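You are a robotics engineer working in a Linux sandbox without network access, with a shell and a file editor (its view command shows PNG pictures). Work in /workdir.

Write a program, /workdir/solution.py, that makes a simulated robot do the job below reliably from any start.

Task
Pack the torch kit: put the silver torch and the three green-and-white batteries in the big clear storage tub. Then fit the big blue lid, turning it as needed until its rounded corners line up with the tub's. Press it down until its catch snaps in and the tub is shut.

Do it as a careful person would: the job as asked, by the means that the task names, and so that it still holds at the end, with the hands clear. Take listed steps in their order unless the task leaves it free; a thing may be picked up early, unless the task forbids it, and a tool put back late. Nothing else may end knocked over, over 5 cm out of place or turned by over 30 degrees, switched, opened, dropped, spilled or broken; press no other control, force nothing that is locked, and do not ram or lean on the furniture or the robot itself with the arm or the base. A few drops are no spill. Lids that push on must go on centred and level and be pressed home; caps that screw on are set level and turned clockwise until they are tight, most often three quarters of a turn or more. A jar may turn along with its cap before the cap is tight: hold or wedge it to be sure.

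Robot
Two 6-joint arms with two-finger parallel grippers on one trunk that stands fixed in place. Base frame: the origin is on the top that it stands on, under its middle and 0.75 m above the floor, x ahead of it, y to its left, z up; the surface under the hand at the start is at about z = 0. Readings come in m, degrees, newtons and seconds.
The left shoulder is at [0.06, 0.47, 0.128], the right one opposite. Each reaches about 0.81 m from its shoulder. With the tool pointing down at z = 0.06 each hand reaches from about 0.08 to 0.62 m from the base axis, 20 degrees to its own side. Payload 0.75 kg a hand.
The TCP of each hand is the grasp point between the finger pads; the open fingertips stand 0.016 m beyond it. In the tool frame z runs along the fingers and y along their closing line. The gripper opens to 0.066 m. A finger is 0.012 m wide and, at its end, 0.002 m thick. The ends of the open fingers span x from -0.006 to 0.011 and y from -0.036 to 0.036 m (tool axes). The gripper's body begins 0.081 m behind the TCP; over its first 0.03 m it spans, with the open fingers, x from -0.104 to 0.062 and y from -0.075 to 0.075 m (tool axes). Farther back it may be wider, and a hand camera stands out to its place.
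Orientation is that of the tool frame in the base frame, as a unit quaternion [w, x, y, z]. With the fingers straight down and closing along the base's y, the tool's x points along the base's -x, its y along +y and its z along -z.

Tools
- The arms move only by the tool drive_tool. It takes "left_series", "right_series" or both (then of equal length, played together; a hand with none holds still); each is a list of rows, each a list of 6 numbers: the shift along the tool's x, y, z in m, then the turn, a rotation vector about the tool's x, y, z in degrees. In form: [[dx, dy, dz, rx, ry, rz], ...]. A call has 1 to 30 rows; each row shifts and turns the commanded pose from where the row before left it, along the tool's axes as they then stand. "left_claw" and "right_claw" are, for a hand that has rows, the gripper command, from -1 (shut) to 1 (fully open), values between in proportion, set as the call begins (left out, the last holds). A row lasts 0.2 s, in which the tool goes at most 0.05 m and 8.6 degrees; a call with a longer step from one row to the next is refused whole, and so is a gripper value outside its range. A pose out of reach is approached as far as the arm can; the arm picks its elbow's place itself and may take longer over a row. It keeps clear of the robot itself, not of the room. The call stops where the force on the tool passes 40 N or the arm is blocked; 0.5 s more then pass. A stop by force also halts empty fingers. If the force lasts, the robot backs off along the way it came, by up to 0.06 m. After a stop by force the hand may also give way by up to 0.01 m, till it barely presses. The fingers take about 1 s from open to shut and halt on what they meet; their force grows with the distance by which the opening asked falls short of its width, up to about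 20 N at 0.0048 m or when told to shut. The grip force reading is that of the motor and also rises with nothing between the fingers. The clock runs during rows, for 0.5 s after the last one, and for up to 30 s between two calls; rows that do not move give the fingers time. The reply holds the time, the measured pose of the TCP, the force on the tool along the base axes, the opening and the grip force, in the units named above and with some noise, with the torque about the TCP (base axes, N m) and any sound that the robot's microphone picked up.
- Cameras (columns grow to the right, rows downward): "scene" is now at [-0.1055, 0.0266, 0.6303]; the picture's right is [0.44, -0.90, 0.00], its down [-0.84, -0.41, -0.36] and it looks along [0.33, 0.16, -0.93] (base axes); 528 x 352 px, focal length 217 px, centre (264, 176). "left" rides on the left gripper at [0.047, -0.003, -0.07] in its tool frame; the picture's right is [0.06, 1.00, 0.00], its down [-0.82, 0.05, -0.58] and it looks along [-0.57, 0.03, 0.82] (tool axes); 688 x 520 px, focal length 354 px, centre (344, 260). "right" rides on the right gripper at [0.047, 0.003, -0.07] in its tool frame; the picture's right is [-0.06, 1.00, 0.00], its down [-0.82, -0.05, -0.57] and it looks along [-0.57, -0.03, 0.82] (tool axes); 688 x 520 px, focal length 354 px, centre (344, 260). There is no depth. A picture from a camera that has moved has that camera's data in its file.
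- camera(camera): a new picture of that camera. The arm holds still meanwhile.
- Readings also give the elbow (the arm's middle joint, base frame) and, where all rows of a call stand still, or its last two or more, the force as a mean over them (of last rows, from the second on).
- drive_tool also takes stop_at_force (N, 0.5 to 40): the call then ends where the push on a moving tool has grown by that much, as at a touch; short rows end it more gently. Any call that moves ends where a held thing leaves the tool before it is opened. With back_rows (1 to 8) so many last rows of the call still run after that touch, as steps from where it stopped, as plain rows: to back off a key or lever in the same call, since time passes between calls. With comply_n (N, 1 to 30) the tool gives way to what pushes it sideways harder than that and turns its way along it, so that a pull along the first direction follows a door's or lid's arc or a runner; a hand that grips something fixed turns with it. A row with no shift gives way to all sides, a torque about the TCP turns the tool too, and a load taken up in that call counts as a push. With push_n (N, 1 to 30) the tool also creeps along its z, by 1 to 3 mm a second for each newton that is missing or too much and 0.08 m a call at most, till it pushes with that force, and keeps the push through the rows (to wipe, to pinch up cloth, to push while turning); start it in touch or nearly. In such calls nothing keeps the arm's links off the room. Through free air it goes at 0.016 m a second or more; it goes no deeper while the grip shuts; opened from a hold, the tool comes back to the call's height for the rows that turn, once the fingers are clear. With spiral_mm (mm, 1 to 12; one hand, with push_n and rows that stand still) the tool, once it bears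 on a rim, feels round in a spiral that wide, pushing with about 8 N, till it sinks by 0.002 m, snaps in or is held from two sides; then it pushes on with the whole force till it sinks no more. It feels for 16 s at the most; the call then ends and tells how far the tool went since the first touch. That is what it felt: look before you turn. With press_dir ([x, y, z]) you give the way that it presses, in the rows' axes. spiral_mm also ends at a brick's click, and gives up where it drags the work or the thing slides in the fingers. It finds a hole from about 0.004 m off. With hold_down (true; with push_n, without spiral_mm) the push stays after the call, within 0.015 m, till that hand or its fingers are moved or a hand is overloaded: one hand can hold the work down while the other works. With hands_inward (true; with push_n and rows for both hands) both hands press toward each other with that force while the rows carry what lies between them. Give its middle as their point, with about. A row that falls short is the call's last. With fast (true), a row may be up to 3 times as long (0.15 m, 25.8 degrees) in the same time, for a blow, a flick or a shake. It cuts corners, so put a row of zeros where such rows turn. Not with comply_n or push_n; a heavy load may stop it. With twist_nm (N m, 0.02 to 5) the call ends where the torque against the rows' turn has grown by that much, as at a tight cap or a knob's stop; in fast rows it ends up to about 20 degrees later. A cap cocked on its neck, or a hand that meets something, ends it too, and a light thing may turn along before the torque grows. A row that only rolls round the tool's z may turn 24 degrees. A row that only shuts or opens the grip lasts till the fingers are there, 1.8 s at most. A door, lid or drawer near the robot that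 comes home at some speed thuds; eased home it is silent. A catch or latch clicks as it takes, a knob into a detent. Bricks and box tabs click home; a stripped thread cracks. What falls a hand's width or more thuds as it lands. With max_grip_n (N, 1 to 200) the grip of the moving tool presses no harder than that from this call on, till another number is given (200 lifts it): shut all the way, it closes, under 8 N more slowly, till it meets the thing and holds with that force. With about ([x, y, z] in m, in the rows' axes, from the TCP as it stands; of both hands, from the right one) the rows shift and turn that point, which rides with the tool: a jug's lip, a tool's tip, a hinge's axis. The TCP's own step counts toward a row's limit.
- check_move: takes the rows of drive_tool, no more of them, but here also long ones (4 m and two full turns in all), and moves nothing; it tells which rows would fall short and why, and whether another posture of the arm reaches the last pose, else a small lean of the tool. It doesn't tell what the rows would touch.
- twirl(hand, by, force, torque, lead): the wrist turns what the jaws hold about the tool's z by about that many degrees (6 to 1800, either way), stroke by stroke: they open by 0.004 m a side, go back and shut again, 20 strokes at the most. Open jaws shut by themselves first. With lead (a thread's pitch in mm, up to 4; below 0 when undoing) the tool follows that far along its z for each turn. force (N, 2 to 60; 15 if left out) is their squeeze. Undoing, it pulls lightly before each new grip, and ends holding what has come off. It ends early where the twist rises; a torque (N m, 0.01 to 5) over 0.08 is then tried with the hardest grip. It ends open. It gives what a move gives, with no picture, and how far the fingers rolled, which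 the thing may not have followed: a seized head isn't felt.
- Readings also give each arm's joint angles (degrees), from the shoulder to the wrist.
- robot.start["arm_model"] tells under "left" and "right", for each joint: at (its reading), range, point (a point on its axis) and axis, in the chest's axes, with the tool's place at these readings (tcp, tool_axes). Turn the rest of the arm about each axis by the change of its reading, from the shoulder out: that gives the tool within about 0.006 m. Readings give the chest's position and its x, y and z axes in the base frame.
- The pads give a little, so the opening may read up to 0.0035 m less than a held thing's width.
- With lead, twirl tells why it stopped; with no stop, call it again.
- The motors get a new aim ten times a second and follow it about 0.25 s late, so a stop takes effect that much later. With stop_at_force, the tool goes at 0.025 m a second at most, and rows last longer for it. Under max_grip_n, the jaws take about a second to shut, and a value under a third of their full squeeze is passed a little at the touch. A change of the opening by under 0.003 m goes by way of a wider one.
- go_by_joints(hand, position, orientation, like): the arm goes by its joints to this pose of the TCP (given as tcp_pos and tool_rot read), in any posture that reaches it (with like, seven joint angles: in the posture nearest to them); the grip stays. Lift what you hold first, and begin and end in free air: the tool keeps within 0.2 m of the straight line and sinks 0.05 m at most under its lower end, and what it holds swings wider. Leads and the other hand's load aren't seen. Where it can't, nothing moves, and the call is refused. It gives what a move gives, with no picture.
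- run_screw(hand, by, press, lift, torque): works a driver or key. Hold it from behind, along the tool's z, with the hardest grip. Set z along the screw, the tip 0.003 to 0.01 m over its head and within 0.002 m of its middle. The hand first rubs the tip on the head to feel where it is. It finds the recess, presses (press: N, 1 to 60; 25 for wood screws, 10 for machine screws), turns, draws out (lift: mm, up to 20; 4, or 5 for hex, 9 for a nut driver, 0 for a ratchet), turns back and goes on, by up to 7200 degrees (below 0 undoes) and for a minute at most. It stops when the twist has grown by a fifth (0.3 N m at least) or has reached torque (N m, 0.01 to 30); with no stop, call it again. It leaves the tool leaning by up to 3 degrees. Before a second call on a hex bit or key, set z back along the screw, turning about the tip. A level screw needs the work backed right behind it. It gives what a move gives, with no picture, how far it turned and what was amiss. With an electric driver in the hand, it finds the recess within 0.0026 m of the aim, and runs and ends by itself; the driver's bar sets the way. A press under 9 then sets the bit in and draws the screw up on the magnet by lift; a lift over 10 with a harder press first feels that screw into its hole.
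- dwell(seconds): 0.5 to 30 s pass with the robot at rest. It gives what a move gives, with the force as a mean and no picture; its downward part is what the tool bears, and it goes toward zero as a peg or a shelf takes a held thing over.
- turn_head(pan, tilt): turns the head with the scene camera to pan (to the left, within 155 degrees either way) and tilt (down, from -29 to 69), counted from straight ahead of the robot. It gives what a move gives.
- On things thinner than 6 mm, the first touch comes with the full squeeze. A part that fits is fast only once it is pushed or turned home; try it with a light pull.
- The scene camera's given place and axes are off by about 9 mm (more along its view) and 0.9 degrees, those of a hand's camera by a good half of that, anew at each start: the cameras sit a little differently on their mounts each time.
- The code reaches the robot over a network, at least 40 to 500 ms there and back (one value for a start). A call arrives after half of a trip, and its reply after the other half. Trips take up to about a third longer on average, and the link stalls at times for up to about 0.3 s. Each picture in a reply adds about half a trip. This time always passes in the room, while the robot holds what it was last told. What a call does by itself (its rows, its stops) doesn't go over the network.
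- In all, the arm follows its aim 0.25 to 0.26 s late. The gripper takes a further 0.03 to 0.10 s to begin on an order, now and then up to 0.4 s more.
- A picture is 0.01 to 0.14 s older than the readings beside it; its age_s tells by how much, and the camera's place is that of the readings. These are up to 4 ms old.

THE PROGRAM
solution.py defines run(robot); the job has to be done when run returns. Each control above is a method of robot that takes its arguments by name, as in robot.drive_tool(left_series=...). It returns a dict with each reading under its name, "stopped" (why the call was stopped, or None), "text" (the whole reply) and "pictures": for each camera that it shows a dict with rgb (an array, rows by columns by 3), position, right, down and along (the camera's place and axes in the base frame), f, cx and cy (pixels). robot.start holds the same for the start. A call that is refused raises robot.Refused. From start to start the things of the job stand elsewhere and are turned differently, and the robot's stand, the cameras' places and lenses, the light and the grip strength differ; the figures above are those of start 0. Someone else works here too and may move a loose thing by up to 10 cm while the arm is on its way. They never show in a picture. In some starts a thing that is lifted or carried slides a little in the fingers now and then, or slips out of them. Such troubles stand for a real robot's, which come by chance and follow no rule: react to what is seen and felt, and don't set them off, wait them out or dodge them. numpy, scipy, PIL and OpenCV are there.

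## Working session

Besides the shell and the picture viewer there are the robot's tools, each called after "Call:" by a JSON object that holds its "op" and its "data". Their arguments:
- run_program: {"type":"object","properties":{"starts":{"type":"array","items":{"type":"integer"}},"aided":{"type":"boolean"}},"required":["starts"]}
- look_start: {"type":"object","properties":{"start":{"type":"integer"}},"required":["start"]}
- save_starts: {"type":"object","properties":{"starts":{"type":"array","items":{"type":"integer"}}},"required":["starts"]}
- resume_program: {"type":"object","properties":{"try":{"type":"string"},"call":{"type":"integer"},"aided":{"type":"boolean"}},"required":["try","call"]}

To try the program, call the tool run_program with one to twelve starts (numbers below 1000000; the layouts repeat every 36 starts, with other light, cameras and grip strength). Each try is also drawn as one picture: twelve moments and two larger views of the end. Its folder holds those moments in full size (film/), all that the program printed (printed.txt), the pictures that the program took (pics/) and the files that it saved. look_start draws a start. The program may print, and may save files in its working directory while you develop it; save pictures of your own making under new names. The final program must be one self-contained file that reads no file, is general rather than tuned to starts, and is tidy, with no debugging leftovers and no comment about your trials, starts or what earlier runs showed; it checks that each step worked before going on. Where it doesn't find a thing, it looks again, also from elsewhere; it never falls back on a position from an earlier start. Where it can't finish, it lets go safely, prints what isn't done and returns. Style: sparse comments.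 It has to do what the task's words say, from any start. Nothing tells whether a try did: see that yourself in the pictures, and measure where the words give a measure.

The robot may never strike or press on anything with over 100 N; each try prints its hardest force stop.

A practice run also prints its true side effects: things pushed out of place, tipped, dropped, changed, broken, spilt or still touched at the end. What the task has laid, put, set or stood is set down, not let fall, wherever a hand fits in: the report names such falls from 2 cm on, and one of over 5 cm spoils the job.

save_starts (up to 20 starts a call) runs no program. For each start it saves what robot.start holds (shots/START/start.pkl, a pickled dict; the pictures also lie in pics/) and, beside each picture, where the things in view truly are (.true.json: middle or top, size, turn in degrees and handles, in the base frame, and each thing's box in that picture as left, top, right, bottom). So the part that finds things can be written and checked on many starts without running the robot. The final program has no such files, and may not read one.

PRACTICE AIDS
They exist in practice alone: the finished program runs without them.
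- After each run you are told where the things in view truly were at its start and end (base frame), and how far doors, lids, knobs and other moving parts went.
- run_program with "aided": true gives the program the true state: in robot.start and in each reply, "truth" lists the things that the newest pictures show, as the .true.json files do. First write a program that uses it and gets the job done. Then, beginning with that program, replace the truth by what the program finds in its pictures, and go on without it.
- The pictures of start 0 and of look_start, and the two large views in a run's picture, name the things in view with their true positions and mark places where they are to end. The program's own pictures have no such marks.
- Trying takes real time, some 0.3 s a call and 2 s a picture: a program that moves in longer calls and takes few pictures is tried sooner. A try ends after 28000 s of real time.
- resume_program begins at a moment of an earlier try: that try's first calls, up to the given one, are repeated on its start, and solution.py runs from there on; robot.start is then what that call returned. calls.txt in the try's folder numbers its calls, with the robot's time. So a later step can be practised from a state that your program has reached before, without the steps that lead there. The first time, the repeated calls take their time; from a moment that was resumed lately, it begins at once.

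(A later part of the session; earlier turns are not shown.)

Call:
{"op": "run_program", "data": {"starts": [3,8,9,10,48,14,15,17,19,22,30,34], "aided": true}}

```text
start 3: the program ran to its end; ended at 665 s after 279 calls; force stops 0; side effects: none; picture: runs/029_start3/film.png
truly, at the start (base frame, m): torch middle [0.239, 0.113, 0.022], turned 95.0 degrees; clear storage tub middle [0.29, -0.117, 0.054], turned -90.0 degrees; battery middle [0.168, 0.061, 0.007], turned -150.0 degrees; battery middle [0.295, 0.214, 0.007], turned -78.0 degrees; battery middle [0.252, 0.302, 0.007], turned 87.0 degrees; eraser middle [0.34, 0.263, 0.006], turned -90.0 degrees; blue tub lid middle [0.29, -0.407, 0.007], turned -90.0 degrees
truly, at the end (base frame, m): torch middle [0.287, -0.098, 0.026], turned -40.0 degrees; clear storage tub middle [0.289, -0.111, 0.054], turned -90.0 degrees; battery middle [0.346, -0.06, 0.011], turned -98.0 degrees; battery middle [0.316, -0.06, 0.011], turned -103.0 degrees; battery middle [0.233, -0.163, 0.011], turned 129.0 degrees; surface spray bottle middle [0.325, 0.57, 0.112], turned 0.0 degrees; battery middle [0.344, -0.588, 0.011], turned -90.0 degrees; pink battery box lid middle [0.37, -0.61, 0.028], turned to -0.0 degrees (shut 0.0, open 110.0); pink battery box middle [0.37, -0.61, 0.011], turned -90.0 degrees; battery middle [0.396, -0.598, 0.011], turned -89.0 degrees; battery middle [0.369, -0.635, 0.011], turned -93.0 degrees; eraser middle [0.34, 0.263, 0.006], turned -90.0 degrees; blue tub lid middle [0.289, -0.112, 0.107], turned -89.0 degrees
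truly, parts that move: pink battery box lid turns from 0 (shut) to 110 (open) degrees: -0 at the start, -0 to -0 on the way, -0 at the end; surface spray bottle trigger turns from 0 (shut) to 20 (open) degrees: -0 at the start, -0 to -0 on the way, -0 at the end; catch slides from 0 (shut) to 2 (open) mm: -0 at the start, -0 to -0 on the way, -0 at the end
The tub is shut.

start 8: the program ran to its end; ended at 642 s after 293 calls; force stops 0; side effects: none; picture: runs/029_start8/film.png
truly, at the start (base frame, m): torch middle [0.101, 0.228, 0.022], turned -2.0 degrees; clear storage tub middle [0.209, 0.023, 0.054], turned -88.0 degrees; battery middle [0.041, 0.334, 0.007], turned -16.0 degrees; battery middle [0.318, 0.194, 0.007], turned -35.0 degrees; battery middle [0.237, 0.409, 0.007], turned 114.0 degrees; surface spray bottle trigger middle [0.242, 0.518, 0.18], turned to -0.0 degrees (shut 0.0, open 20.0); pink battery box lid middle [0.32, -0.659, 0.028], turned to -0.0 degrees (shut 0.0, open 110.0); battery middle [0.295, -0.638, 0.011], turned -90.0 degrees; battery middle [0.319, -0.685, 0.011], turned -93.0 degrees; pink battery box middle [0.32, -0.659, 0.011], turned -90.0 degrees; battery middle [0.346, -0.648, 0.011], turned -89.0 degrees; surface spray bottle middle [0.272, 0.519, 0.112], turned 2.0 degrees; eraser middle [0.29, 0.396, 0.006], turned -90.0 degrees
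truly, at the end (base frame, m): clear storage tub middle [0.21, 0.023, 0.054], turned -89.0 degrees; surface spray bottle trigger middle [0.242, 0.518, 0.18], turned to -0.0 degrees (shut 0.0, open 20.0); surface spray bottle middle [0.272, 0.519, 0.112], turned 2.0 degrees; eraser middle [0.29, 0.396, 0.006], turned -90.0 degrees; gift box lid middle [0.21, 0.72, 0.087], turned -84.0 degrees; battery middle [0.295, -0.638, 0.011], turned -90.0 degrees; pink battery box lid middle [0.32, -0.659, 0.028], turned to -0.0 degrees (shut 0.0, open 110.0); gift box middle [0.21, 0.72, 0.039], turned -84.0 degrees; battery middle [0.346, -0.648, 0.011], turned -89.0 degrees; pink battery box middle [0.32, -0.659, 0.011], turned -90.0 degrees; battery middle [0.319, -0.685, 0.011], turned -93.0 degrees
truly, parts that move: surface spray bottle trigger turns from 0 (shut) to 20 (open) degrees: -0 at the start, -0 to -0 on the way, -0 at the end; pink battery box lid turns from 0 (shut) to 110 (open) degrees: -0 at the start, -0 to -0 on the way, -0 at the end
Setback: no battery where one was expected
Setback: something is in the way
The tub is shut.

start 9: the program did not end by itself; ended at 369 s after 151 calls; force stops 0; side effects: none; picture: runs/029_start9/film.png
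truly, at the start (base frame, m): torch middle [0.202, 0.192, 0.022], turned -10.0 degrees; clear storage tub middle [0.207, 0.008, 0.054], turned 176.0 degrees; battery middle [0.051, 0.336, 0.007], turned -51.0 degrees; battery middle [0.29, 0.338, 0.007], turned -108.0 degrees; battery middle [0.172, 0.355, 0.007], turned -168.0 degrees; surface spray bottle trigger middle [0.294, 0.57, 0.18], turned to -0.0 degrees (shut 0.0, open 20.0); eraser middle [0.238, 0.4, 0.006], turned -90.0 degrees; surface spray bottle middle [0.325, 0.57, 0.112], turned 0.0 degrees; pink battery box lid middle [0.37, -0.609, 0.028], turned to -0.0 degrees (shut 0.0, open 110.0); battery middle [0.345, -0.588, 0.011], turned -90.0 degrees; battery middle [0.396, -0.598, 0.011], turned -89.0 degrees; pink battery box middle [0.37, -0.609, 0.011], turned -90.0 degrees; battery middle [0.369, -0.635, 0.011], turned -93.0 degrees; blue tub lid middle [0.188, -0.27, 0.007], turned -90.0 degrees
truly, at the end (base frame, m): torch middle [0.205, 0.013, 0.026], turned -44.0 degrees; clear storage tub middle [0.207, 0.008, 0.054], turned 176.0 degrees; battery middle [0.247, 0.047, 0.011], turned -138.0 degrees; battery middle [0.29, 0.338, 0.007], turned -108.0 degrees; battery middle [0.154, -0.035, 0.011], turned -145.0 degrees; blue tub lid middle [0.188, -0.27, 0.007], turned -90.0 degrees; battery middle [0.345, -0.588, 0.011], turned -90.0 degrees; pink battery box lid middle [0.37, -0.609, 0.028], turned to -0.0 degrees (shut 0.0, open 110.0); pink battery box middle [0.37, -0.609, 0.011], turned -90.0 degrees; battery middle [0.396, -0.598, 0.011], turned -89.0 degrees; battery middle [0.369, -0.635, 0.011], turned -93.0 degrees; eraser middle [0.238, 0.4, 0.006], turned -90.0 degrees
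truly, parts that move: surface spray bottle trigger turns from 0 (shut) to 20 (open) degrees: -0 at the start, -0 to -0 on the way, -0 at the end; pink battery box lid turns from 0 (shut) to 110 (open) degrees: -0 at the start, -0 to -0 on the way, -0 at the end

start 10: the program did not end by itself; ended at 510 s after 219 calls; force stops 0; side effects: none; picture: runs/029_start10/film.png
truly, at the start (base frame, m): torch middle [0.246, 0.054, 0.022], turned 171.0 degrees; clear storage tub middle [0.29, -0.116, 0.054], turned -90.0 degrees; battery middle [0.293, 0.26, 0.007], turned -135.0 degrees; battery middle [0.216, 0.132, 0.007], turned -160.0 degrees; battery middle [0.38, 0.178, 0.007], turned 47.0 degrees; eraser middle [0.34, 0.264, 0.006], turned -90.0 degrees; blue tub lid middle [0.29, -0.406, 0.007], turned -90.0 degrees
truly, at the end (base frame, m): torch middle [0.291, -0.117, 0.025], turned 48.0 degrees; clear storage tub middle [0.288, -0.109, 0.054], turned -90.0 degrees; battery middle [0.228, -0.091, 0.011], turned -24.0 degrees; battery middle [0.337, -0.167, 0.011], turned -37.0 degrees; battery middle [0.177, 0.001, 0.007], turned -85.0 degrees; surface spray bottle trigger middle [0.294, 0.57, 0.18], turned to -0.0 degrees (shut 0.0, open 20.0); surface spray bottle middle [0.325, 0.57, 0.112], turned 0.0 degrees; eraser middle [0.34, 0.264, 0.006], turned -90.0 degrees; gift box middle [0.26, 0.77, 0.039], turned -84.0 degrees
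truly, parts that move: surface spray bottle trigger turns from 0 (shut) to 20 (open) degrees: -0 at the start, -0 to -0 on the way, -0 at the end; pink battery box lid turns from 0 (shut) to 110 (open) degrees: -0 at the start, -0 to -0 on the way, -0 at the end

start 48: the program ran to its end; ended at 788 s after 306 calls; force stops 0; side effects: none; picture: runs/029_start48/film.png
truly, at the start (base frame, m): torch middle [0.143, 0.242, 0.022], turned -12.0 degrees; clear storage tub middle [0.229, 0.05, 0.054], turned 3.0 degrees; battery middle [0.069, 0.345, 0.007], turned -12.0 degrees; battery middle [0.139, 0.343, 0.007], turned -99.0 degrees; battery middle [0.232, 0.36, 0.007], turned 6.0 degrees; surface spray bottle trigger middle [0.238, 0.512, 0.18], turned to -0.0 degrees (shut 0.0, open 20.0); pink battery box lid middle [0.32, -0.659, 0.028], turned to -0.0 degrees (shut 0.0, open 110.0); battery middle [0.295, -0.638, 0.011], turned -90.0 degrees; battery middle [0.319, -0.685, 0.011], turned -93.0 degrees; pink battery box middle [0.32, -0.659, 0.011], turned -90.0 degrees; battery middle [0.346, -0.648, 0.011], turned -89.0 degrees; surface spray bottle middle [0.269, 0.516, 0.112], turned 7.0 degrees; eraser middle [0.29, 0.449, 0.006], turned -90.0 degrees
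truly, at the end (base frame, m): clear storage tub middle [0.24, 0.037, 0.054], turned 3.0 degrees; surface spray bottle trigger middle [0.238, 0.512, 0.18], turned to -0.0 degrees (shut 0.0, open 20.0); surface spray bottle middle [0.269, 0.516, 0.112], turned 7.0 degrees; eraser middle [0.29, 0.449, 0.006], turned -90.0 degrees; gift box lid middle [0.21, 0.72, 0.087], turned -84.0 degrees; battery middle [0.295, -0.638, 0.011], turned -90.0 degrees; pink battery box lid middle [0.32, -0.659, 0.028], turned to -0.0 degrees (shut 0.0, open 110.0); pink battery box middle [0.32, -0.659, 0.011], turned -90.0 degrees; battery middle [0.346, -0.648, 0.011], turned -89.0 degrees; gift box middle [0.21, 0.72, 0.039], turned -84.0 degrees; battery middle [0.319, -0.685, 0.011], turned -93.0 degrees
truly, parts that move: surface spray bottle trigger turns from 0 (shut) to 20 (open) degrees: -0 at the start, -0 to -0 on the way, -0 at the end; pink battery box lid turns from 0 (shut) to 110 (open) degrees: -0 at the start, -0 to -0 on the way, -0 at the end
Setback: no free way for the left arm
Setback: no free way for the left arm
Setback: no battery where one was expected
Setback: the left arm fell short
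Setback: something is in the way
The tub is shut.

start 14: the program ran to its end; ended at 647 s after 299 calls; force stops 0; side effects: none; picture: runs/029_start14/film.png
truly, at the start (base frame, m): torch middle [0.255, 0.118, 0.022], turned 6.0 degrees; clear storage tub middle [0.29, -0.057, 0.054], turned -90.0 degrees; battery middle [0.122, 0.157, 0.007], turned -40.0 degrees; battery middle [0.182, 0.262, 0.007], turned 118.0 degrees; battery middle [0.216, 0.337, 0.007], turned 59.0 degrees; eraser middle [0.34, 0.323, 0.006], turned -90.0 degrees; blue tub lid middle [0.29, -0.347, 0.007], turned -90.0 degrees; surface spray bottle trigger middle [0.294, 0.62, 0.18], turned to -0.0 degrees (shut 0.0, open 20.0)
truly, at the end (base frame, m): clear storage tub middle [0.292, -0.052, 0.054], turned -90.0 degrees; battery middle [0.326, -0.109, 0.011], turned -37.0 degrees; surface spray bottle trigger middle [0.294, 0.62, 0.18], turned to -0.0 degrees (shut 0.0, open 20.0); surface spray bottle middle [0.325, 0.62, 0.112], turned 0.0 degrees; battery middle [0.344, -0.538, 0.011], turned -90.0 degrees; pink battery box lid middle [0.37, -0.56, 0.028], turned to -0.0 degrees (shut 0.0, open 110.0); pink battery box middle [0.37, -0.56, 0.011], turned -90.0 degrees; battery middle [0.369, -0.585, 0.011], turned -93.0 degrees; battery middle [0.396, -0.548, 0.011], turned -89.0 degrees; eraser middle [0.34, 0.323, 0.006], turned -90.0 degrees; gift box lid middle [0.26, 0.82, 0.087], turned -84.0 degrees
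truly, parts that move: surface spray bottle trigger turns from 0 (shut) to 20 (open) degrees: -0 at the start, -0 to -0 on the way, -0 at the end; pink battery box lid turns from 0 (shut) to 110 (open) degrees: -0 at the start, -0 to -0 on the way, -0 at the end; catch slides from 0 (shut) to 2 (open) mm: -0 at the start, -0 to -0 on the way, -0 at the end
Setback: something is in the way
The tub is shut.

start 15: the program did not end by itself; ended at 340 s after 145 calls; force stops 0; side effects: none; picture: runs/029_start15/film.png
truly, at the start (base frame, m): torch middle [0.305, 0.153, 0.022], turned 170.0 degrees; clear storage tub middle [0.256, -0.03, 0.054], turned -90.0 degrees; battery middle [0.18, 0.214, 0.007], turned -66.0 degrees; battery middle [0.35, 0.277, 0.007], turned 110.0 degrees; battery middle [0.127, 0.258, 0.007], turned -127.0 degrees; surface spray bottle trigger middle [0.294, 0.52, 0.18], turned to -0.0 degrees (shut 0.0, open 20.0); eraser middle [0.306, 0.35, 0.006], turned -90.0 degrees; surface spray bottle middle [0.325, 0.52, 0.112], turned 0.0 degrees; blue tub lid middle [0.256, -0.32, 0.007], turned -90.0 degrees
truly, at the end (base frame, m): torch middle [0.267, -0.037, 0.026], turned -130.0 degrees; clear storage tub middle [0.256, -0.03, 0.054], turned -90.0 degrees; battery middle [0.312, -0.067, 0.011], turned -54.0 degrees; battery middle [0.35, 0.277, 0.007], turned 110.0 degrees; battery middle [0.209, -0.017, 0.011], turned -29.0 degrees; blue tub lid middle [0.256, -0.32, 0.007], turned -90.0 degrees; battery middle [0.344, -0.638, 0.011], turned -90.0 degrees; pink battery box lid middle [0.37, -0.66, 0.028], turned to -0.0 degrees (shut 0.0, open 110.0); pink battery box middle [0.37, -0.66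, 0.011], turned -90.0 degrees; battery middle [0.396, -0.648, 0.011], turned -89.0 degrees; battery middle [0.369, -0.685, 0.011], turned -93.0 degrees; eraser middle [0.306, 0.35, 0.006], turned -90.0 degrees
truly, parts that move: surface spray bottle trigger turns from 0 (shut) to 20 (open) degrees: -0 at the start, -0 to -0 on the way, -0 at the end; pink battery box lid turns from 0 (shut) to 110 (open) degrees: -0 at the start, -0 to -0 on the way, -0 at the end

start 17: the program ran to its end; ended at 719 s after 284 calls; force stops 0; side effects: none; picture: runs/029_start17/film.png
truly, at the start (base frame, m): torch middle [0.307, 0.222, 0.022], turned -7.0 degrees; clear storage tub middle [0.208, 0.03, 0.054], turned 81.0 degrees; battery middle [0.186, 0.279, 0.007], turned 40.0 degrees; battery middle [0.366, 0.315, 0.007], turned -91.0 degrees; battery middle [0.239, 0.478, 0.007], turned 97.0 degrees; surface spray bottle trigger middle [0.294, 0.52, 0.18], turned to -0.0 degrees (shut 0.0, open 20.0); surface spray bottle middle [0.325, 0.52, 0.112], turned 0.0 degrees; eraser middle [0.34, 0.406, 0.006], turned -90.0 degrees; gift box lid middle [0.26, 0.72, 0.087], turned -84.0 degrees; battery middle [0.345, -0.638, 0.011], turned -90.0 degrees; pink battery box lid middle [0.37, -0.659, 0.028], turned to -0.0 degrees (shut 0.0, open 110.0); gift box middle [0.26, 0.72, 0.039], turned -84.0 degrees; battery middle [0.396, -0.648, 0.011], turned -89.0 degrees; pink battery box middle [0.37, -0.659, 0.011], turned -90.0 degrees; blue tub lid middle [0.29, -0.264, 0.007], turned -90.0 degrees; battery middle [0.369, -0.685, 0.011], turned -93.0 degrees
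truly, at the end (base frame, m): clear storage tub middle [0.207, 0.033, 0.054], turned 81.0 degrees; battery middle [0.153, 0.052, 0.011], turned 159.0 degrees; surface spray bottle trigger middle [0.294, 0.52, 0.18], turned to -0.0 degrees (shut 0.0, open 20.0); surface spray bottle middle [0.325, 0.52, 0.112], turned 0.0 degrees; gift box lid middle [0.26, 0.72, 0.087], turned -84.0 degrees; eraser middle [0.34, 0.406, 0.006], turned -90.0 degrees; battery middle [0.345, -0.638, 0.011], turned -90.0 degrees; pink battery box lid middle [0.37, -0.659, 0.028], turned to -0.0 degrees (shut 0.0, open 110.0); gift box middle [0.26, 0.72, 0.039], turned -84.0 degrees; pink battery box middle [0.37, -0.659, 0.011], turned -90.0 degrees; battery middle [0.396, -0.648, 0.011], turned -89.0 degrees; battery middle [0.369, -0.685, 0.011], turned -93.0 degrees
truly, parts that move: surface spray bottle trigger turns from 0 (shut) to 20 (open) degrees: -0 at the start, -0 to -0 on the way, -0 at the end; pink battery box lid turns from 0 (shut) to 110 (open) degrees: -0 at the start, -0 to -0 on the way, -0 at the end
Setback: something is in the way
The tub is shut.

start 19: the program ran to its end; ended at 556 s after 252 calls; force stops 0; side effects: none; picture: runs/029_start19/film.png
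truly, at the start (base frame, m): torch middle [0.206, 0.094, 0.022], turned -173.0 degrees; clear storage tub middle [0.229, -0.083, 0.054], turned -178.0 degrees; battery middle [0.296, 0.255, 0.007], turned -82.0 degrees; battery middle [0.374, 0.204, 0.007], turned -56.0 degrees; battery middle [0.133, 0.203, 0.007], turned 23.0 degrees; eraser middle [0.34, 0.299, 0.006], turned -90.0 degrees; blue tub lid middle [0.29, -0.371, 0.007], turned -90.0 degrees
truly, at the end (base frame, m): torch middle [0.229, -0.099, 0.025], turned 37.0 degrees; clear storage tub middle [0.229, -0.077, 0.054], turned -178.0 degrees; battery middle [0.209, -0.046, 0.011], turned -88.0 degrees; battery middle [0.264, -0.14, 0.011], turned -38.0 degrees; battery middle [0.188, -0.071, 0.011], turned 136.0 degrees; surface spray bottle trigger middle [0.294, 0.57, 0.18], turned to -0.0 degrees (shut 0.0, open 20.0); surface spray bottle middle [0.325, 0.57, 0.112], turned 0.0 degrees; battery middle [0.344, -0.588, 0.011], turned -90.0 degrees; pink battery box lid middle [0.37, -0.61, 0.028], turned to -0.0 degrees (shut 0.0, open 110.0); pink battery box middle [0.37, -0.61, 0.011], turned -90.0 degrees; eraser middle [0.34, 0.299, 0.006], turned -90.0 degrees; battery middle [0.396, -0.598, 0.011], turned -89.0 degrees; battery middle [0.369, -0.635, 0.011], turned -93.0 degrees; gift box middle [0.26, 0.77, 0.039], turned -84.0 degrees; blue tub lid middle [0.229, -0.078, 0.107], turned -88.0 degrees
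truly, parts that move: pink battery box lid turns from 0 (shut) to 110 (open) degrees: -0 at the start, -0 to -0 on the way, -0 at the end; surface spray bottle trigger turns from 0 (shut) to 20 (open) degrees: -0 at the start, -0 to -0 on the way, -0 at the end; catch slides from 0 (shut) to 2 (open) mm: -0 at the start, -0 to -0 on the way, -0 at the end
The tub is shut.

start 22: the program ran to its end; ended at 1019 s after 473 calls; force stops 0; side effects: none; picture: runs/029_start22/film.png
truly, at the start (base frame, m): torch middle [0.184, 0.116, 0.022], turned 159.0 degrees; clear storage tub middle [0.266, -0.079, 0.054], turned -89.0 degrees; battery middle [0.217, 0.237, 0.007], turned 39.0 degrees; battery middle [0.378, 0.272, 0.007], turned 173.0 degrees; battery middle [0.24, 0.385, 0.007], turned -7.0 degrees; eraser middle [0.34, 0.325, 0.006], turned -90.0 degrees; surface spray bottle trigger middle [0.294, 0.57, 0.18], turned to -0.0 degrees (shut 0.0, open 20.0); blue tub lid middle [0.29, -0.345, 0.007], turned -90.0 degrees; surface spray bottle middle [0.325, 0.57, 0.112], turned 0.0 degrees
truly, at the end (base frame, m): torch middle [0.277, -0.077, 0.026], turned 48.0 degrees; clear storage tub middle [0.27, -0.063, 0.054], turned -90.0 degrees; battery middle [0.328, -0.102, 0.011], turned 127.0 degrees; battery middle [0.315, -0.129, 0.011], turned -17.0 degrees; surface spray bottle middle [0.325, 0.57, 0.112], turned 0.0 degrees; battery middle [0.344, -0.588, 0.011], turned -90.0 degrees; pink battery box lid middle [0.37, -0.61, 0.028], turned to -0.0 degrees (shut 0.0, open 110.0); eraser middle [0.34, 0.325, 0.006], turned -90.0 degrees; pink battery box middle [0.37, -0.61, 0.011], turned -90.0 degrees; battery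 middle [0.396, -0.598, 0.011], turned -89.0 degrees; battery middle [0.369, -0.635, 0.011], turned -93.0 degrees; gift box middle [0.26, 0.77, 0.039], turned -84.0 degrees
truly, parts that move: surface spray bottle trigger turns from 0 (shut) to 20 (open) degrees: -0 at the start, -0 to -0 on the way, -0 at the end; pink battery box lid turns from 0 (shut) to 110 (open) degrees: -0 at the start, -0 to -0 on the way, -0 at the end
Setback: stopped in row 3 (right hand): the held thing left the tool; the commanded pose is now the measured one
Setback: stopped in row 1 (right hand): the held thing left the tool; the commanded pose is now the measured one
Setback: stopped in row 3 (right hand): the held thing left the tool; the commanded pose is now the measured one
Setback: stopped in row 9 (right hand): the held thing left the tool; the commanded pose is now the measured one
The tub is shut.

start 30: the program ran to its end; ended at 683 s after 291 calls; force stops 0; side effects: none; picture: runs/029_start30/film.png
truly, at the start (base frame, m): torch middle [0.149, 0.225, 0.022], turned 2.0 degrees; clear storage tub middle [0.266, 0.062, 0.054], turned 88.0 degrees; battery middle [0.21, 0.445, 0.007], turned 176.0 degrees; battery middle [0.329, 0.297, 0.007], turned -66.0 degrees; battery middle [0.106, 0.358, 0.007], turned 18.0 degrees; surface spray bottle trigger middle [0.294, 0.57, 0.18], turned to -0.0 degrees (shut 0.0, open 20.0); pink battery box lid middle [0.37, -0.609, 0.028], turned to -0.0 degrees (shut 0.0, open 110.0); battery middle [0.345, -0.588, 0.011], turned -90.0 degrees; eraser middle [0.297, 0.4, 0.006], turned -90.0 degrees; battery middle [0.396, -0.598, 0.011], turned -89.0 degrees; pink battery box middle [0.37, -0.609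, 0.011], turned -90.0 degrees; battery middle [0.369, -0.635, 0.011], turned -93.0 degrees; surface spray bottle middle [0.325, 0.57, 0.112], turned 0.0 degrees; blue tub lid middle [0.247, -0.27, 0.007], turned -90.0 degrees
truly, at the end (base frame, m): torch middle [0.262, 0.064, 0.026], turned -51.0 degrees; clear storage tub middle [0.265, 0.062, 0.054], turned 87.0 degrees; battery middle [0.221, 0.027, 0.011], turned -137.0 degrees; surface spray bottle trigger middle [0.294, 0.57, 0.18], turned to -0.0 degrees (shut 0.0, open 20.0); surface spray bottle middle [0.325, 0.57, 0.112], turned 0.0 degrees; eraser middle [0.297, 0.4, 0.006], turned -90.0 degrees; battery middle [0.345, -0.588, 0.011], turned -90.0 degrees; pink battery box lid middle [0.37, -0.609, 0.028], turned to -0.0 degrees (shut 0.0, open 110.0); pink battery box middle [0.37, -0.609, 0.011], turned -90.0 degrees; battery middle [0.396, -0.598, 0.011], turned -89.0 degrees; battery middle [0.369, -0.635, 0.011], turned -93.0 degrees; gift box lid middle [0.26, 0.77, 0.087], turned -84.0 degrees; gift box middle [0.26, 0.77, 0.039], turned -84.0 degrees
truly, parts that move: surface spray bottle trigger turns from 0 (shut) to 20 (open) degrees: -0 at the start, -0 to -0 on the way, -0 at the end; pink battery box lid turns from 0 (shut) to 110 (open) degrees: -0 at the start, -0 to -0 on the way, -0 at the end
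The tub is shut.

start 34: the program ran to its end; ended at 496 s after 180 calls; force stops 0; side effects: pink box tipped; battery was pushed out of place; pink box was pushed out of place; toy tub was pushed out of place; battery was pushed out of place; battery was pushed out of place; picture: runs/029_start34/film.png
truly, at the start (base frame, m): torch middle [0.28, 0.037, 0.022], turned -90.0 degrees; clear storage tub middle [0.29, -0.163, 0.054], turned -90.0 degrees; battery middle [0.148, 0.127, 0.007], turned -88.0 degrees; battery middle [0.35, 0.121, 0.007], turned 97.0 degrees; battery middle [0.12, 0.245, 0.007], turned 46.0 degrees; surface spray bottle trigger middle [0.294, 0.52, 0.18], turned to -0.0 degrees (shut 0.0, open 20.0); surface spray bottle middle [0.325, 0.52, 0.112], turned 0.0 degrees; gift box lid middle [0.26, 0.72, 0.087], turned -84.0 degrees; blue tub lid middle [0.29, -0.453, 0.007], turned -90.0 degrees; gift box middle [0.26, 0.72, 0.039], turned -84.0 degrees; eraser middle [0.34, 0.217, 0.006], turned -90.0 degrees
truly, at the end (base frame, m): torch middle [0.272, 0.041, 0.021], turned -80.0 degrees; clear storage tub middle [0.302, -0.392, 0.054], turned -80.0 degrees; battery middle [0.148, 0.127, 0.007], turned -88.0 degrees; battery middle [0.35, 0.121, 0.007], turned 97.0 degrees; battery middle [0.117, -0.175, 0.007], turned 87.0 degrees; blue tub lid middle [0.291, -0.625, 0.007], turned -88.0 degrees; eraser middle [0.34, 0.217, 0.006], turned -90.0 degrees
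truly, parts that move: surface spray bottle trigger turns from 0 (shut) to 20 (open) degrees: -0 at the start, -0 to -0 on the way, -0 at the end; pink battery box lid turns from 0 (shut) to 110 (open) degrees: -0 at the start, -0 to -0 on the way, -0 at the end
Setback: stopped in row 1 (right hand): the held thing left the tool; the commanded pose is now the measured one
Setback: no place for the torch
Setback: no way to move the torch
Setback: no way to move the torch
Setback: no way to move the torch
Setback: no way to move the torch
Setback: no way to move the battery
Setback: no way to move the battery
too many setbacks
```

```bash
cd /workdir; for s in 9 10 15; do echo == $s; ls runs/029_start$s; tail -5 runs/029_start$s/printed.txt; tail -12 runs/029_start$s/log.txt | cut -c1-200; tail -4 runs/029_start$s/calls.txt | cut -c1-200; done
```

```text
== 9
calls.txt
film
film.png
log.txt
pics
printed.txt
solution.py
[ 224 #85]  laid pos-plan [ 0.7 -0.5  3.4] lean 0 F [3.3, -8.9, 1.5]
[ 234 #89]  see l battery at [ 53. 335.   7.] err [ 1.9 -1.   0. ] yaw 2.3 sc 0.77 el 52
[ 239 #91]  drag? ('left elbow 120 c0.5 lean 35 roll 0', 0.032)
[ 239 #95]  grip left elbow 124 c1.0 lean 21 roll 6 w 0.014 0.032 place left elbow 53 c1.0 lean 14 roll 0 [244.9  43.   26.8]
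[ 249 #98]  see l battery at [ 52. 335.   7.] err [ 1.3 -1.   0. ] yaw 1.4 sc 0.76 el 80
[ 271 #109]  took w 0.0130 from-plan [-0.5  2.4 -1. ] battery at [ 61. 320.  58.] err [ 2.   2.7 -0.8] yaw -0.5 sc 0.77
[ 295 #119]  laid pos-plan [2.1 0.3 0.2] lean 14 F [-0.9, 2.2, 0.2]
[ 306 #123]  see l battery at [174. 357.   7.] err [1.6 2.  0. ] yaw 1.5 sc 0.79 el 55
[ 310 #125]  grip left elbow 123 c0.4 lean 21 roll 6 w 0.014 0.032 place left elbow 70 c0.6 lean 21 roll 8 [165.  -30.9  22.9]
[ 318 #128]  see l battery at [174. 358.   7.] err [2.  2.8 0. ] yaw 0.0 sc 0.83 el 82
[ 339 #139]  took w 0.0130 from-plan [ 0.7 -0.8 -0.9] battery at [194. 359.  58.] err [ 3.   2.7 -0.6] yaw 0.4 sc 0.79
[ 363 #149]  laid pos-plan [-0.4 -3.9  2.2] lean 22 F [1.3, -3.7, 1.4]
148 361.3 s drive_tool
149 363.9 s drive_tool
150 367.5 s drive_tool
151 368.9 s drive_tool
== 10
calls.txt
film
film.png
log.txt
pics
printed.txt
solution.py
[ 370 #151]  see l battery at [379. 175.   7.] err [-0.5 -2.7  0. ] yaw -0.2 sc 0.79 el 78
[ 389 #161]  took w 0.0130 from-plan [-3.3  1.9 -0.6] battery at [356. 164.  56.] err [-1.5 -3.5 -0.6] yaw -0.1 sc 0.81
[ 407 #167]  tub moved 8.0 tub at [ 283. -116.   -0.] err [-3.6 -4.  -0. ] yaw 0.9 sc 142.00
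[ 420 #175]  laid pos-plan [ 5.5 -2.9 -1.2] lean 28 F [0.8, 5.2, 9.9]
[ 436 #180]  see r battery at [132. -15.   7.] err [-1.8 -2.5  0. ] yaw -0.7 sc 0.78 el 64
[ 436 #180]  grip right elbow 52 c0.8 lean 14 roll 0 w 0.014 0.032 place right elbow 80 c0.2 lean 14 roll 1 [ 232.5 -101.7   21.2]
[ 444 #183]  see r battery at [133. -14.   7.] err [-0.8 -2.   0. ] yaw -1.2 sc 0.80 el 84
[ 470 #198]  took w 0.0129 from-plan [-0.6  2.2  3.6] battery at [127.  -2.  60.] err [-2.   0.6  4. ] yaw 0.0 sc 0.78
[ 482 #203]  tub moved 6.9 tub at [ 282. -115.    0.] err [-4.9 -3.1  0. ] yaw 4.8 sc 112.00
[ 484 #206]  tub moved 9.4 tub at [ 282. -116.    0.] err [-4.7 -3.7  0. ] yaw -1.5 sc 143.00
[ 500 #215]  laid pos-plan [0.  2.6 1.8] lean 15 F [-1.7, -4.1, 11.7]
[ 509 #219]  see r battery at [176.  -3.   7.] err [-1.1 -3.7  0. ] yaw -0.6 sc 0.87 el 65
216 504.0 s drive_tool
217 505.4 s drive_tool
218 509.6 s drive_tool
219 509.6 s camera
== 15
calls.txt
film
film.png
log.txt
pics
printed.txt
solution.py
[ 173 #70]  took w 0.0278 from-plan [-0.8 -1.6  1.8] torch at [304. 168.  66.] err [1.9 5.8 2.4] yaw 1.0 sc 0.85
[ 194 #81]  laid pos-plan [ 5.6 -4.6  3.5] lean 15 F [-4.9, 12.7, 5.5]
[ 203 #85]  see l battery at [126. 259.   7.] err [-1.1  0.9  0. ] yaw 1.3 sc 0.81 el 68
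[ 203 #85]  grip left elbow 126 c0.2 lean 0 roll 0 w 0.014 0.032 place left elbow 54 c1.2 lean 6 roll 6 [212.4 -17.4  20.9]
[ 217 #89]  see l battery at [124. 257.   7.] err [-2.9 -0.6  0. ] yaw 0.4 sc 0.83 el 74
[ 236 #100]  took w 0.0127 from-plan [-0.7  1.   0.9] battery at [124. 258.  57.] err [-2.   0.2  0.7] yaw -1.6 sc 0.81
[ 270 #113]  laid pos-plan [-0.7  0.2  3.4] lean 6 F [-0.9, 3.3, -1.0]
[ 280 #117]  see l battery at [180. 214.   7.] err [0.3 0.2 0. ] yaw 1.5 sc 0.67 el 56
[ 280 #117]  grip left elbow 128 c0.2 lean 14 roll 0 w 0.014 0.032 place left elbow 65 c1.4 lean 24 roll 7 [317.4 -53.7  24.4]
[ 292 #120]  see l battery at [180. 215.   7.] err [-0.3  0.7  0. ] yaw 0.8 sc 0.74 el 59
[ 311 #131]  took w 0.0128 from-plan [-0.5  0.2  1.9] battery at [174. 228.  58.] err [-1.1  0.6  1.5] yaw -1.1 sc 0.67
[ 334 #143]  laid pos-plan [-1.6 -5.   3. ] lean 25 F [-1.6, 4.7, -0.8]
142 332.3 s drive_tool
143 334.7 s drive_tool
144 338.3 s drive_tool
145 339.6 s drive_tool
```

```bash
cd /workdir; cat runs/029_start34/log.txt | cut -c1-230
```

```text
[   9 #6] find tub at [ 274. -148.   -0.] err [-16.1  14.7  -0. ] yaw -3.3 sc 106.00
[ 147 #48]  tub moved 0.6 tub at [ 296. -161.   -0.] err [ 6.2  1.9 -0. ] yaw 0.3 sc 173.00
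[ 152 #52] find lid at [ 296. -451.   -0.] err [ 6.1  1.7 -0. ] yaw -0.4 sc 72.00
[ 154 #55] bearings tub at [ 296. -161.   -0.] err [ 6.2  1.9 -0. ] yaw 0.3 sc 173.00 wall 0.435 [(19, array([348., 224.])), (4, array([316., 534.])), (17, array([342., 223.]))] resid [2.2 1.1 0.6 0.5 0.4 0.2 0.6 0.5 1.  1.4 2.2 1
[ 154 #56] kit ['torch at [286.  46.  18.] err [6. 9. 0.] yaw 2.5 sc 0.65', 'battery at [124. 253.   7.] err [3.7 7.8 0. ] yaw -1.2 sc 0.75', 'battery at [150. 133.   7.] err [1.9 6.1 0. ] yaw -0.1 sc 0.72', 'battery at [354. 127.
[ 165 #59]  see l torch at [284.  34.  18.] err [ 4. -3.  0.] yaw 0.8 sc 0.67 el 50
[ 165 #59]  grip right elbow 56 c1.0 lean 15 roll 14 w 0.0294 0.054 place right elbow 87 c0.4 lean 7 roll 2 [ 303.2 -179.6   25.1]
[ 187 #63]  see r torch at [286.  38.  18.] err [5.9 0.9 0. ] yaw 1.2 sc 0.71 el 68
[ 187 #63]  grip right elbow 60 c0.6 lean 22 roll 21 w 0.0294 0.054 place right elbow 87 c0.4 lean 7 roll 1 [ 309.6 -149.7   27.1]
[ 198 #66]  agreement 0.80
[ 216 #76]  took w 0.0002 from-plan [ 1.1 -0.2  2.9] torch at [265.  30.  71.] err [ -7.7 -13.6  54. ] yaw -8.8 sc 0.71
[ 216 #77] STOP stopped in row 1 (right hand): the held thing left the tool; the commanded pose is now the measured one
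[ 216 #77] drive trouble stopped in row 1 (right hand): the held thing left the tool; the commanded pose is now the measured one aim [ 75.5  41.9  58.5 -21.7  66.7 -12.1] read [ 75.4  45.9  59.6 -22.1  65.4 -10.9] rows 1 pos [263.
[ 216 #77] Setback: stopped in row 1 (right hand): the held thing left the tool; the commanded pose is now the measured one
[ 216 #77] recover
[ 240 #85]  see l torch at [276.  40.  18.] err [ 2.5 -3.7  1. ] yaw 2.5 sc 0.75 el 56
[ 240 #85]  grip right elbow 59 c0.6 lean 15 roll 14 w 0.0294 0.054 place right elbow 83 c0.4 lean 7 roll 0 [ 279.3 -151.8   25.1]
[ 263 #90]  see r torch at [278.  50.  18.] err [4.5 6.  1. ] yaw 5.8 sc 0.70 el 61
[ 263 #90]  grip right elbow 59 c0.3 lean 15 roll 7 w 0.0294 0.054 place right elbow 80 c0.3 lean 14 roll 2 [ 308.4 -175.4   23.3]
[ 271 #93]  agreement 0.82
[ 289 #104]  took w 0.0271 from-plan [-2.4 -0.1 -0.4] torch at [275.  33.  58.] err [ 3.4  6.4 -0.3] yaw 4.6 sc 0.70
[ 306 #110]  tub moved 134.0 tub at [ 304. -275.    0.] err [4.7 3.  0. ] yaw -0.5 sc 170.00
[ 310 #111] ['heard: thud, thud']
[ 311 #114]  tub moved 124.2 tub at [ 308. -391.   -0.] err [ 6.2  0.1 -0. ] yaw -1.3 sc 193.00
[ 311 #114] Setback: no place for the torch
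[ 311 #114] recover
[ 337 #123]  laid pos-plan [1.3 1.6 7.3] lean 15 F [-4.5, -11.4, -0.1]
[ 359 #130]  see l torch at [279.  28.  18.] err [  6.6 -12.6   1. ] yaw 2.9 sc 0.78 el 54
[ 359 #130] Setback: no way to move the torch
[ 359 #130] recover
[ 374 #134]  see l torch at [279.  26.  18.] err [  6.6 -14.6   1. ] yaw 2.8 sc 0.78 el 56
[ 374 #134] Setback: no way to move the torch
[ 374 #134] recover
[ 387 #138]  see l torch at [277.  30.  18.] err [  4.6 -10.6   1. ] yaw 2.1 sc 0.78 el 54
[ 387 #138] Setback: no way to move the torch
[ 387 #138] recover
[ 399 #142]  see l torch at [279.  20.  18.] err [  6.6 -20.6   1. ] yaw 2.2 sc 0.78 el 50
[ 399 #142] Setback: no way to move the torch
[ 399 #142] recover
[ 413 #146]  see l battery at [123. 246.   7.] err [3.1 1.4 0. ] yaw -1.5 sc 0.77 el 65
[ 413 #146]  grip left elbow 129 c0.2 lean 14 roll 0 w 0.014 0.032 place left elbow 64 c5.1 lean 39 roll 11 [ 132.2 -167.    24.9]
[ 423 #149]  see l battery at [124. 246.   7.] err [3.7 1.  0. ] yaw -0.2 sc 0.83 el 84
[ 440 #159]  took w 0.0129 from-plan [-0.4 -0.6 -0.8] battery at [132. 255.  56.] err [ 2.2  0.9 -0.5] yaw 1.0 sc 0.77
[ 460 #169]  laid pos-plan [-0.4 -4.4  0.3] lean 40 F [0.5, -3.7, 0.6]
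[ 480 #175]  see r battery at [ 122. -173.    7.] err [5.2 2.  0. ] yaw -1.2 sc 0.74 el 62
[ 480 #175] Setback: no way to move the battery
[ 480 #175] recover
[ 495 #180]  see r battery at [ 122. -173.    7.] err [5.2 2.4 0. ] yaw -1.9 sc 0.72 el 59
[ 495 #180] Setback: no way to move the battery
[ 495 #180] too many setbacks
[ 495 #180] end
```

View /workdir/runs/029_start34/film.png

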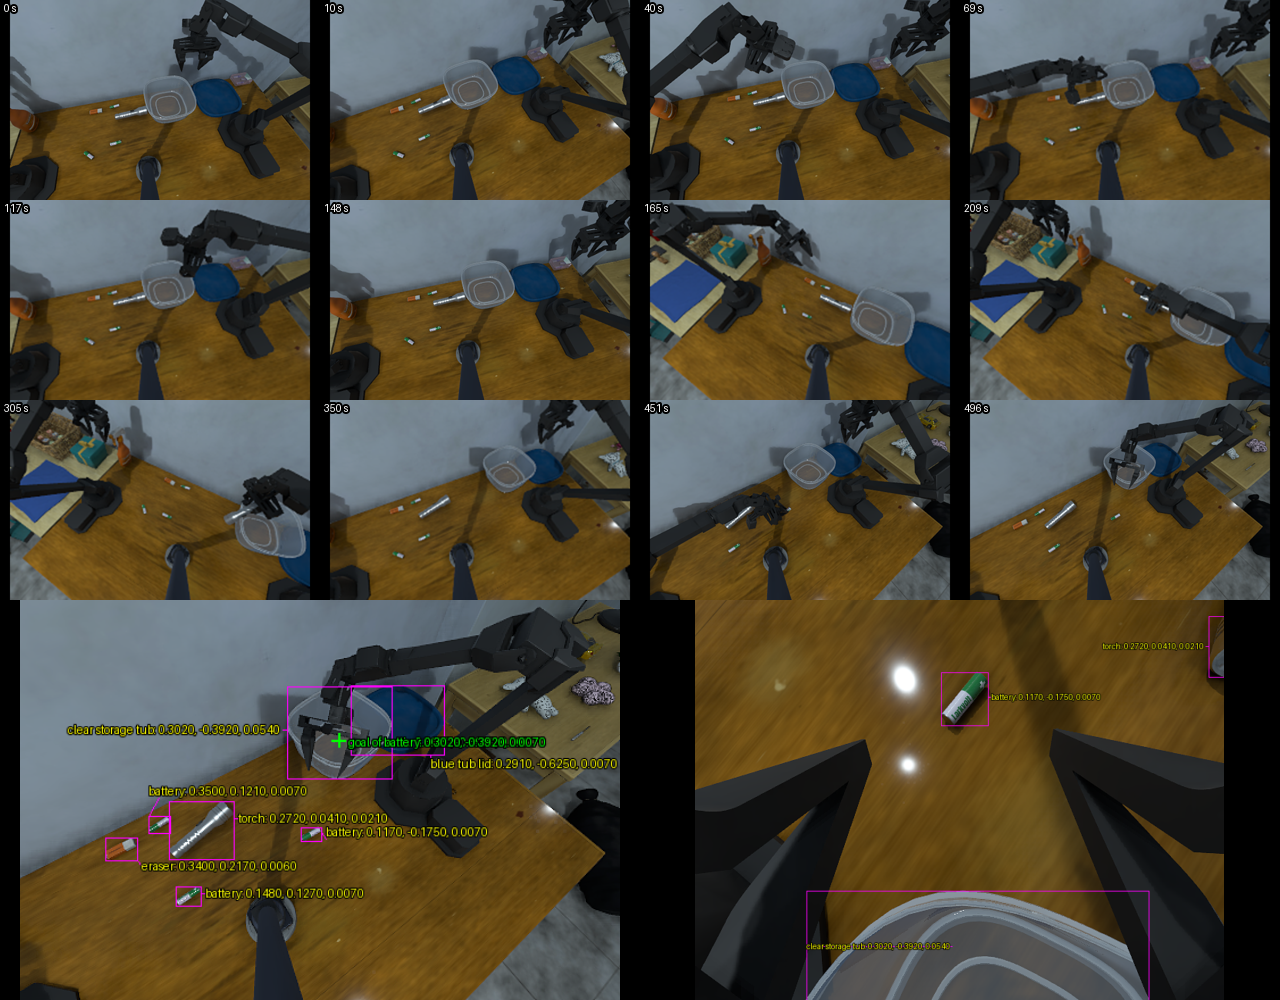

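```bash
cd /workdir; free -m; cat /sys/fs/cgroup/memory.max /sys/fs/cgroup/memory.peak /sys/fs/cgroup/memory.events 2>/dev/null; dmesg 2>/dev/null | tail -5; df -h /workdir | tail -1; du -sh runs; ls -la --time-style=full-iso runs/029_start{9,10,15,3}/log.txt runs/029_start{9,10,15,3}/calls.txt; ls runs/029_start34/pics | tr '\n' ' '; cat dev/rep.py
```

```text
               total        used        free      shared  buff/cache   available
Mem:            3987         350        3246          13         615        3636
Swap:              0           0           0
/dev/vda        252G  6.1G   76G   8% /
4.5G	runs
-rw-r--r-- 1 agent agent 4659 1970-01-01 00:00:00.000000000 +0000 runs/029_start10/calls.txt
-rw-r--r-- 1 agent agent 3755 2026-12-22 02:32:06.516249627 +0000 runs/029_start10/log.txt
-rw-r--r-- 1 agent agent 3031 1970-01-01 00:00:00.000000000 +0000 runs/029_start15/calls.txt
-rw-r--r-- 1 agent agent 2383 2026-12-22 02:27:40.124240446 +0000 runs/029_start15/log.txt
-rw-r--r-- 1 agent agent 6009 1970-01-01 00:00:00.000000000 +0000 runs/029_start3/calls.txt
-rw-r--r-- 1 agent agent 5208 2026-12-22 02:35:58.188771572 +0000 runs/029_start3/log.txt
-rw-r--r-- 1 agent agent 3155 1970-01-01 00:00:00.000000000 +0000 runs/029_start9/calls.txt
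-rw-r--r-- 1 agent agent 2382 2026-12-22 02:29:54.084245063 +0000 runs/029_start9/log.txt
000_left.json 000_left.png 000_right.json 000_right.png 000_scene.json 000_scene.png 005_scene.json 005_scene.png 007_scene.json 007_scene.png 008_scene.json 008_scene.png 010_scene.json 010_scene.png 012_scene.json 012_scene.png 016_left.json 016_left.png 017_scene.json 017_scene.png 021_left.json 021_left.png 022_scene.json 022_scene.png 025_left.json 025_left.png 028_left.json 028_left.png 031_left.json 031_left.png 033_left.json 033_left.png 038_left.json 038_left.png 042_right.json 042_right.png 043_scene.json 043_scene.png 046_right.json 046_right.png 049_right.json 049_right.png 052_right.json 052_right.png 055_right.json 055_right.png 057_right.json 057_right.png 060_right.json 060_right.png 063_scene.json 063_scene.png 065_scene.json 065_scene.png 067_scene.json 067_scene.png 068_scene.json 068_scene.png 070_scene.json 070_scene.png 071_scene.json 071_scene.png 075_left.json 075_left.png 081_right.json 081_right.png 085_right.json 085_right.png 107_left.json 107_left.png 113_right.json 113_right.png 117_right.json 117_right.png 134_right.json 134_right.png 136_scene.json 136_scene.png 138_right.json 138_right.png 140_scene.json 140_scene.png 158_left.json 158_left.png 163_left.json 163_left.png 167_left.json 167_left.png 172_left.json 172_left.png 176_left.json 176_left.png 180_left.json 180_left.png 194_left.json 194_left.png 196_scene.json 196_scene.png 208_right.json 208_right.png 213_right.json 213_right.png import pickle,sys,time,glob
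exec(''.join(open(f).read() for f in sorted(glob.glob('src/[a-f]_*.py'))))
np.set_printoptions(precision=1, suppress=True, linewidth=220)
NM={TORCH:'torch',BATTERY:'battery',TUB:'clear storage tub',LID:'blue tub lid'}
class Run:
    def __init__(s,run):
        D=pickle.load(open(glob.glob(f'runs/{run}/dbg.pkl')[0],'rb')); s.S=S=D['start']; s.plays=D['plays']
        s.K={h:Linkage(S['arm_model'][h],np.array(S['chest position'])) for h in ('left','right')}
        s.E={h:Eye(h,S,s.K.get(h)) for h in ('left','right','scene')}
        s.P={p['n']:p for p in D['pics']}
    def pic(s,n,errors=None):
        p=s.P[n]; e=s.E[p['cam']]; e.error=(errors or p['errors'])[p['cam']]; return Picture(e,p['data'])
    def true(s,n,kind):
        dz={TUB:.054,LID:.007,TORCH:.004,BATTERY:0}[kind]
        return [Thing(kind,np.array(t['centre'])-dz*UP,turn('z',rad(t['yaw']))) for t in s.P[n]['truth'] or [] if t['name']==NM[kind] and (kind is not BATTERY or t['centre'][1]>-.5)]
def show(ims,out='/tmp/a.png',cols=3,sc=0.6):
    ims=[cv2.resize(np.clip(i,0,255).astype(np.uint8),None,fx=sc,fy=sc,interpolation=cv2.INTER_AREA) for i in ims]
    ims=[i if i.ndim==3 else np.dstack([i]*3) for i in ims]
    H=max(i.shape[0] for i in ims);W=max(i.shape[1] for i in ims)
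    ims=[cv2.copyMakeBorder(i,0,H-i.shape[0],0,W-i.shape[1],0) for i in ims]
    while len(ims)%cols: ims.append(np.zeros_like(ims[0]))
    cv2.imwrite(out,np.vstack([np.hstack(ims[i:i+cols]) for i in range(0,len(ims),cols)])[...,::-1])
```

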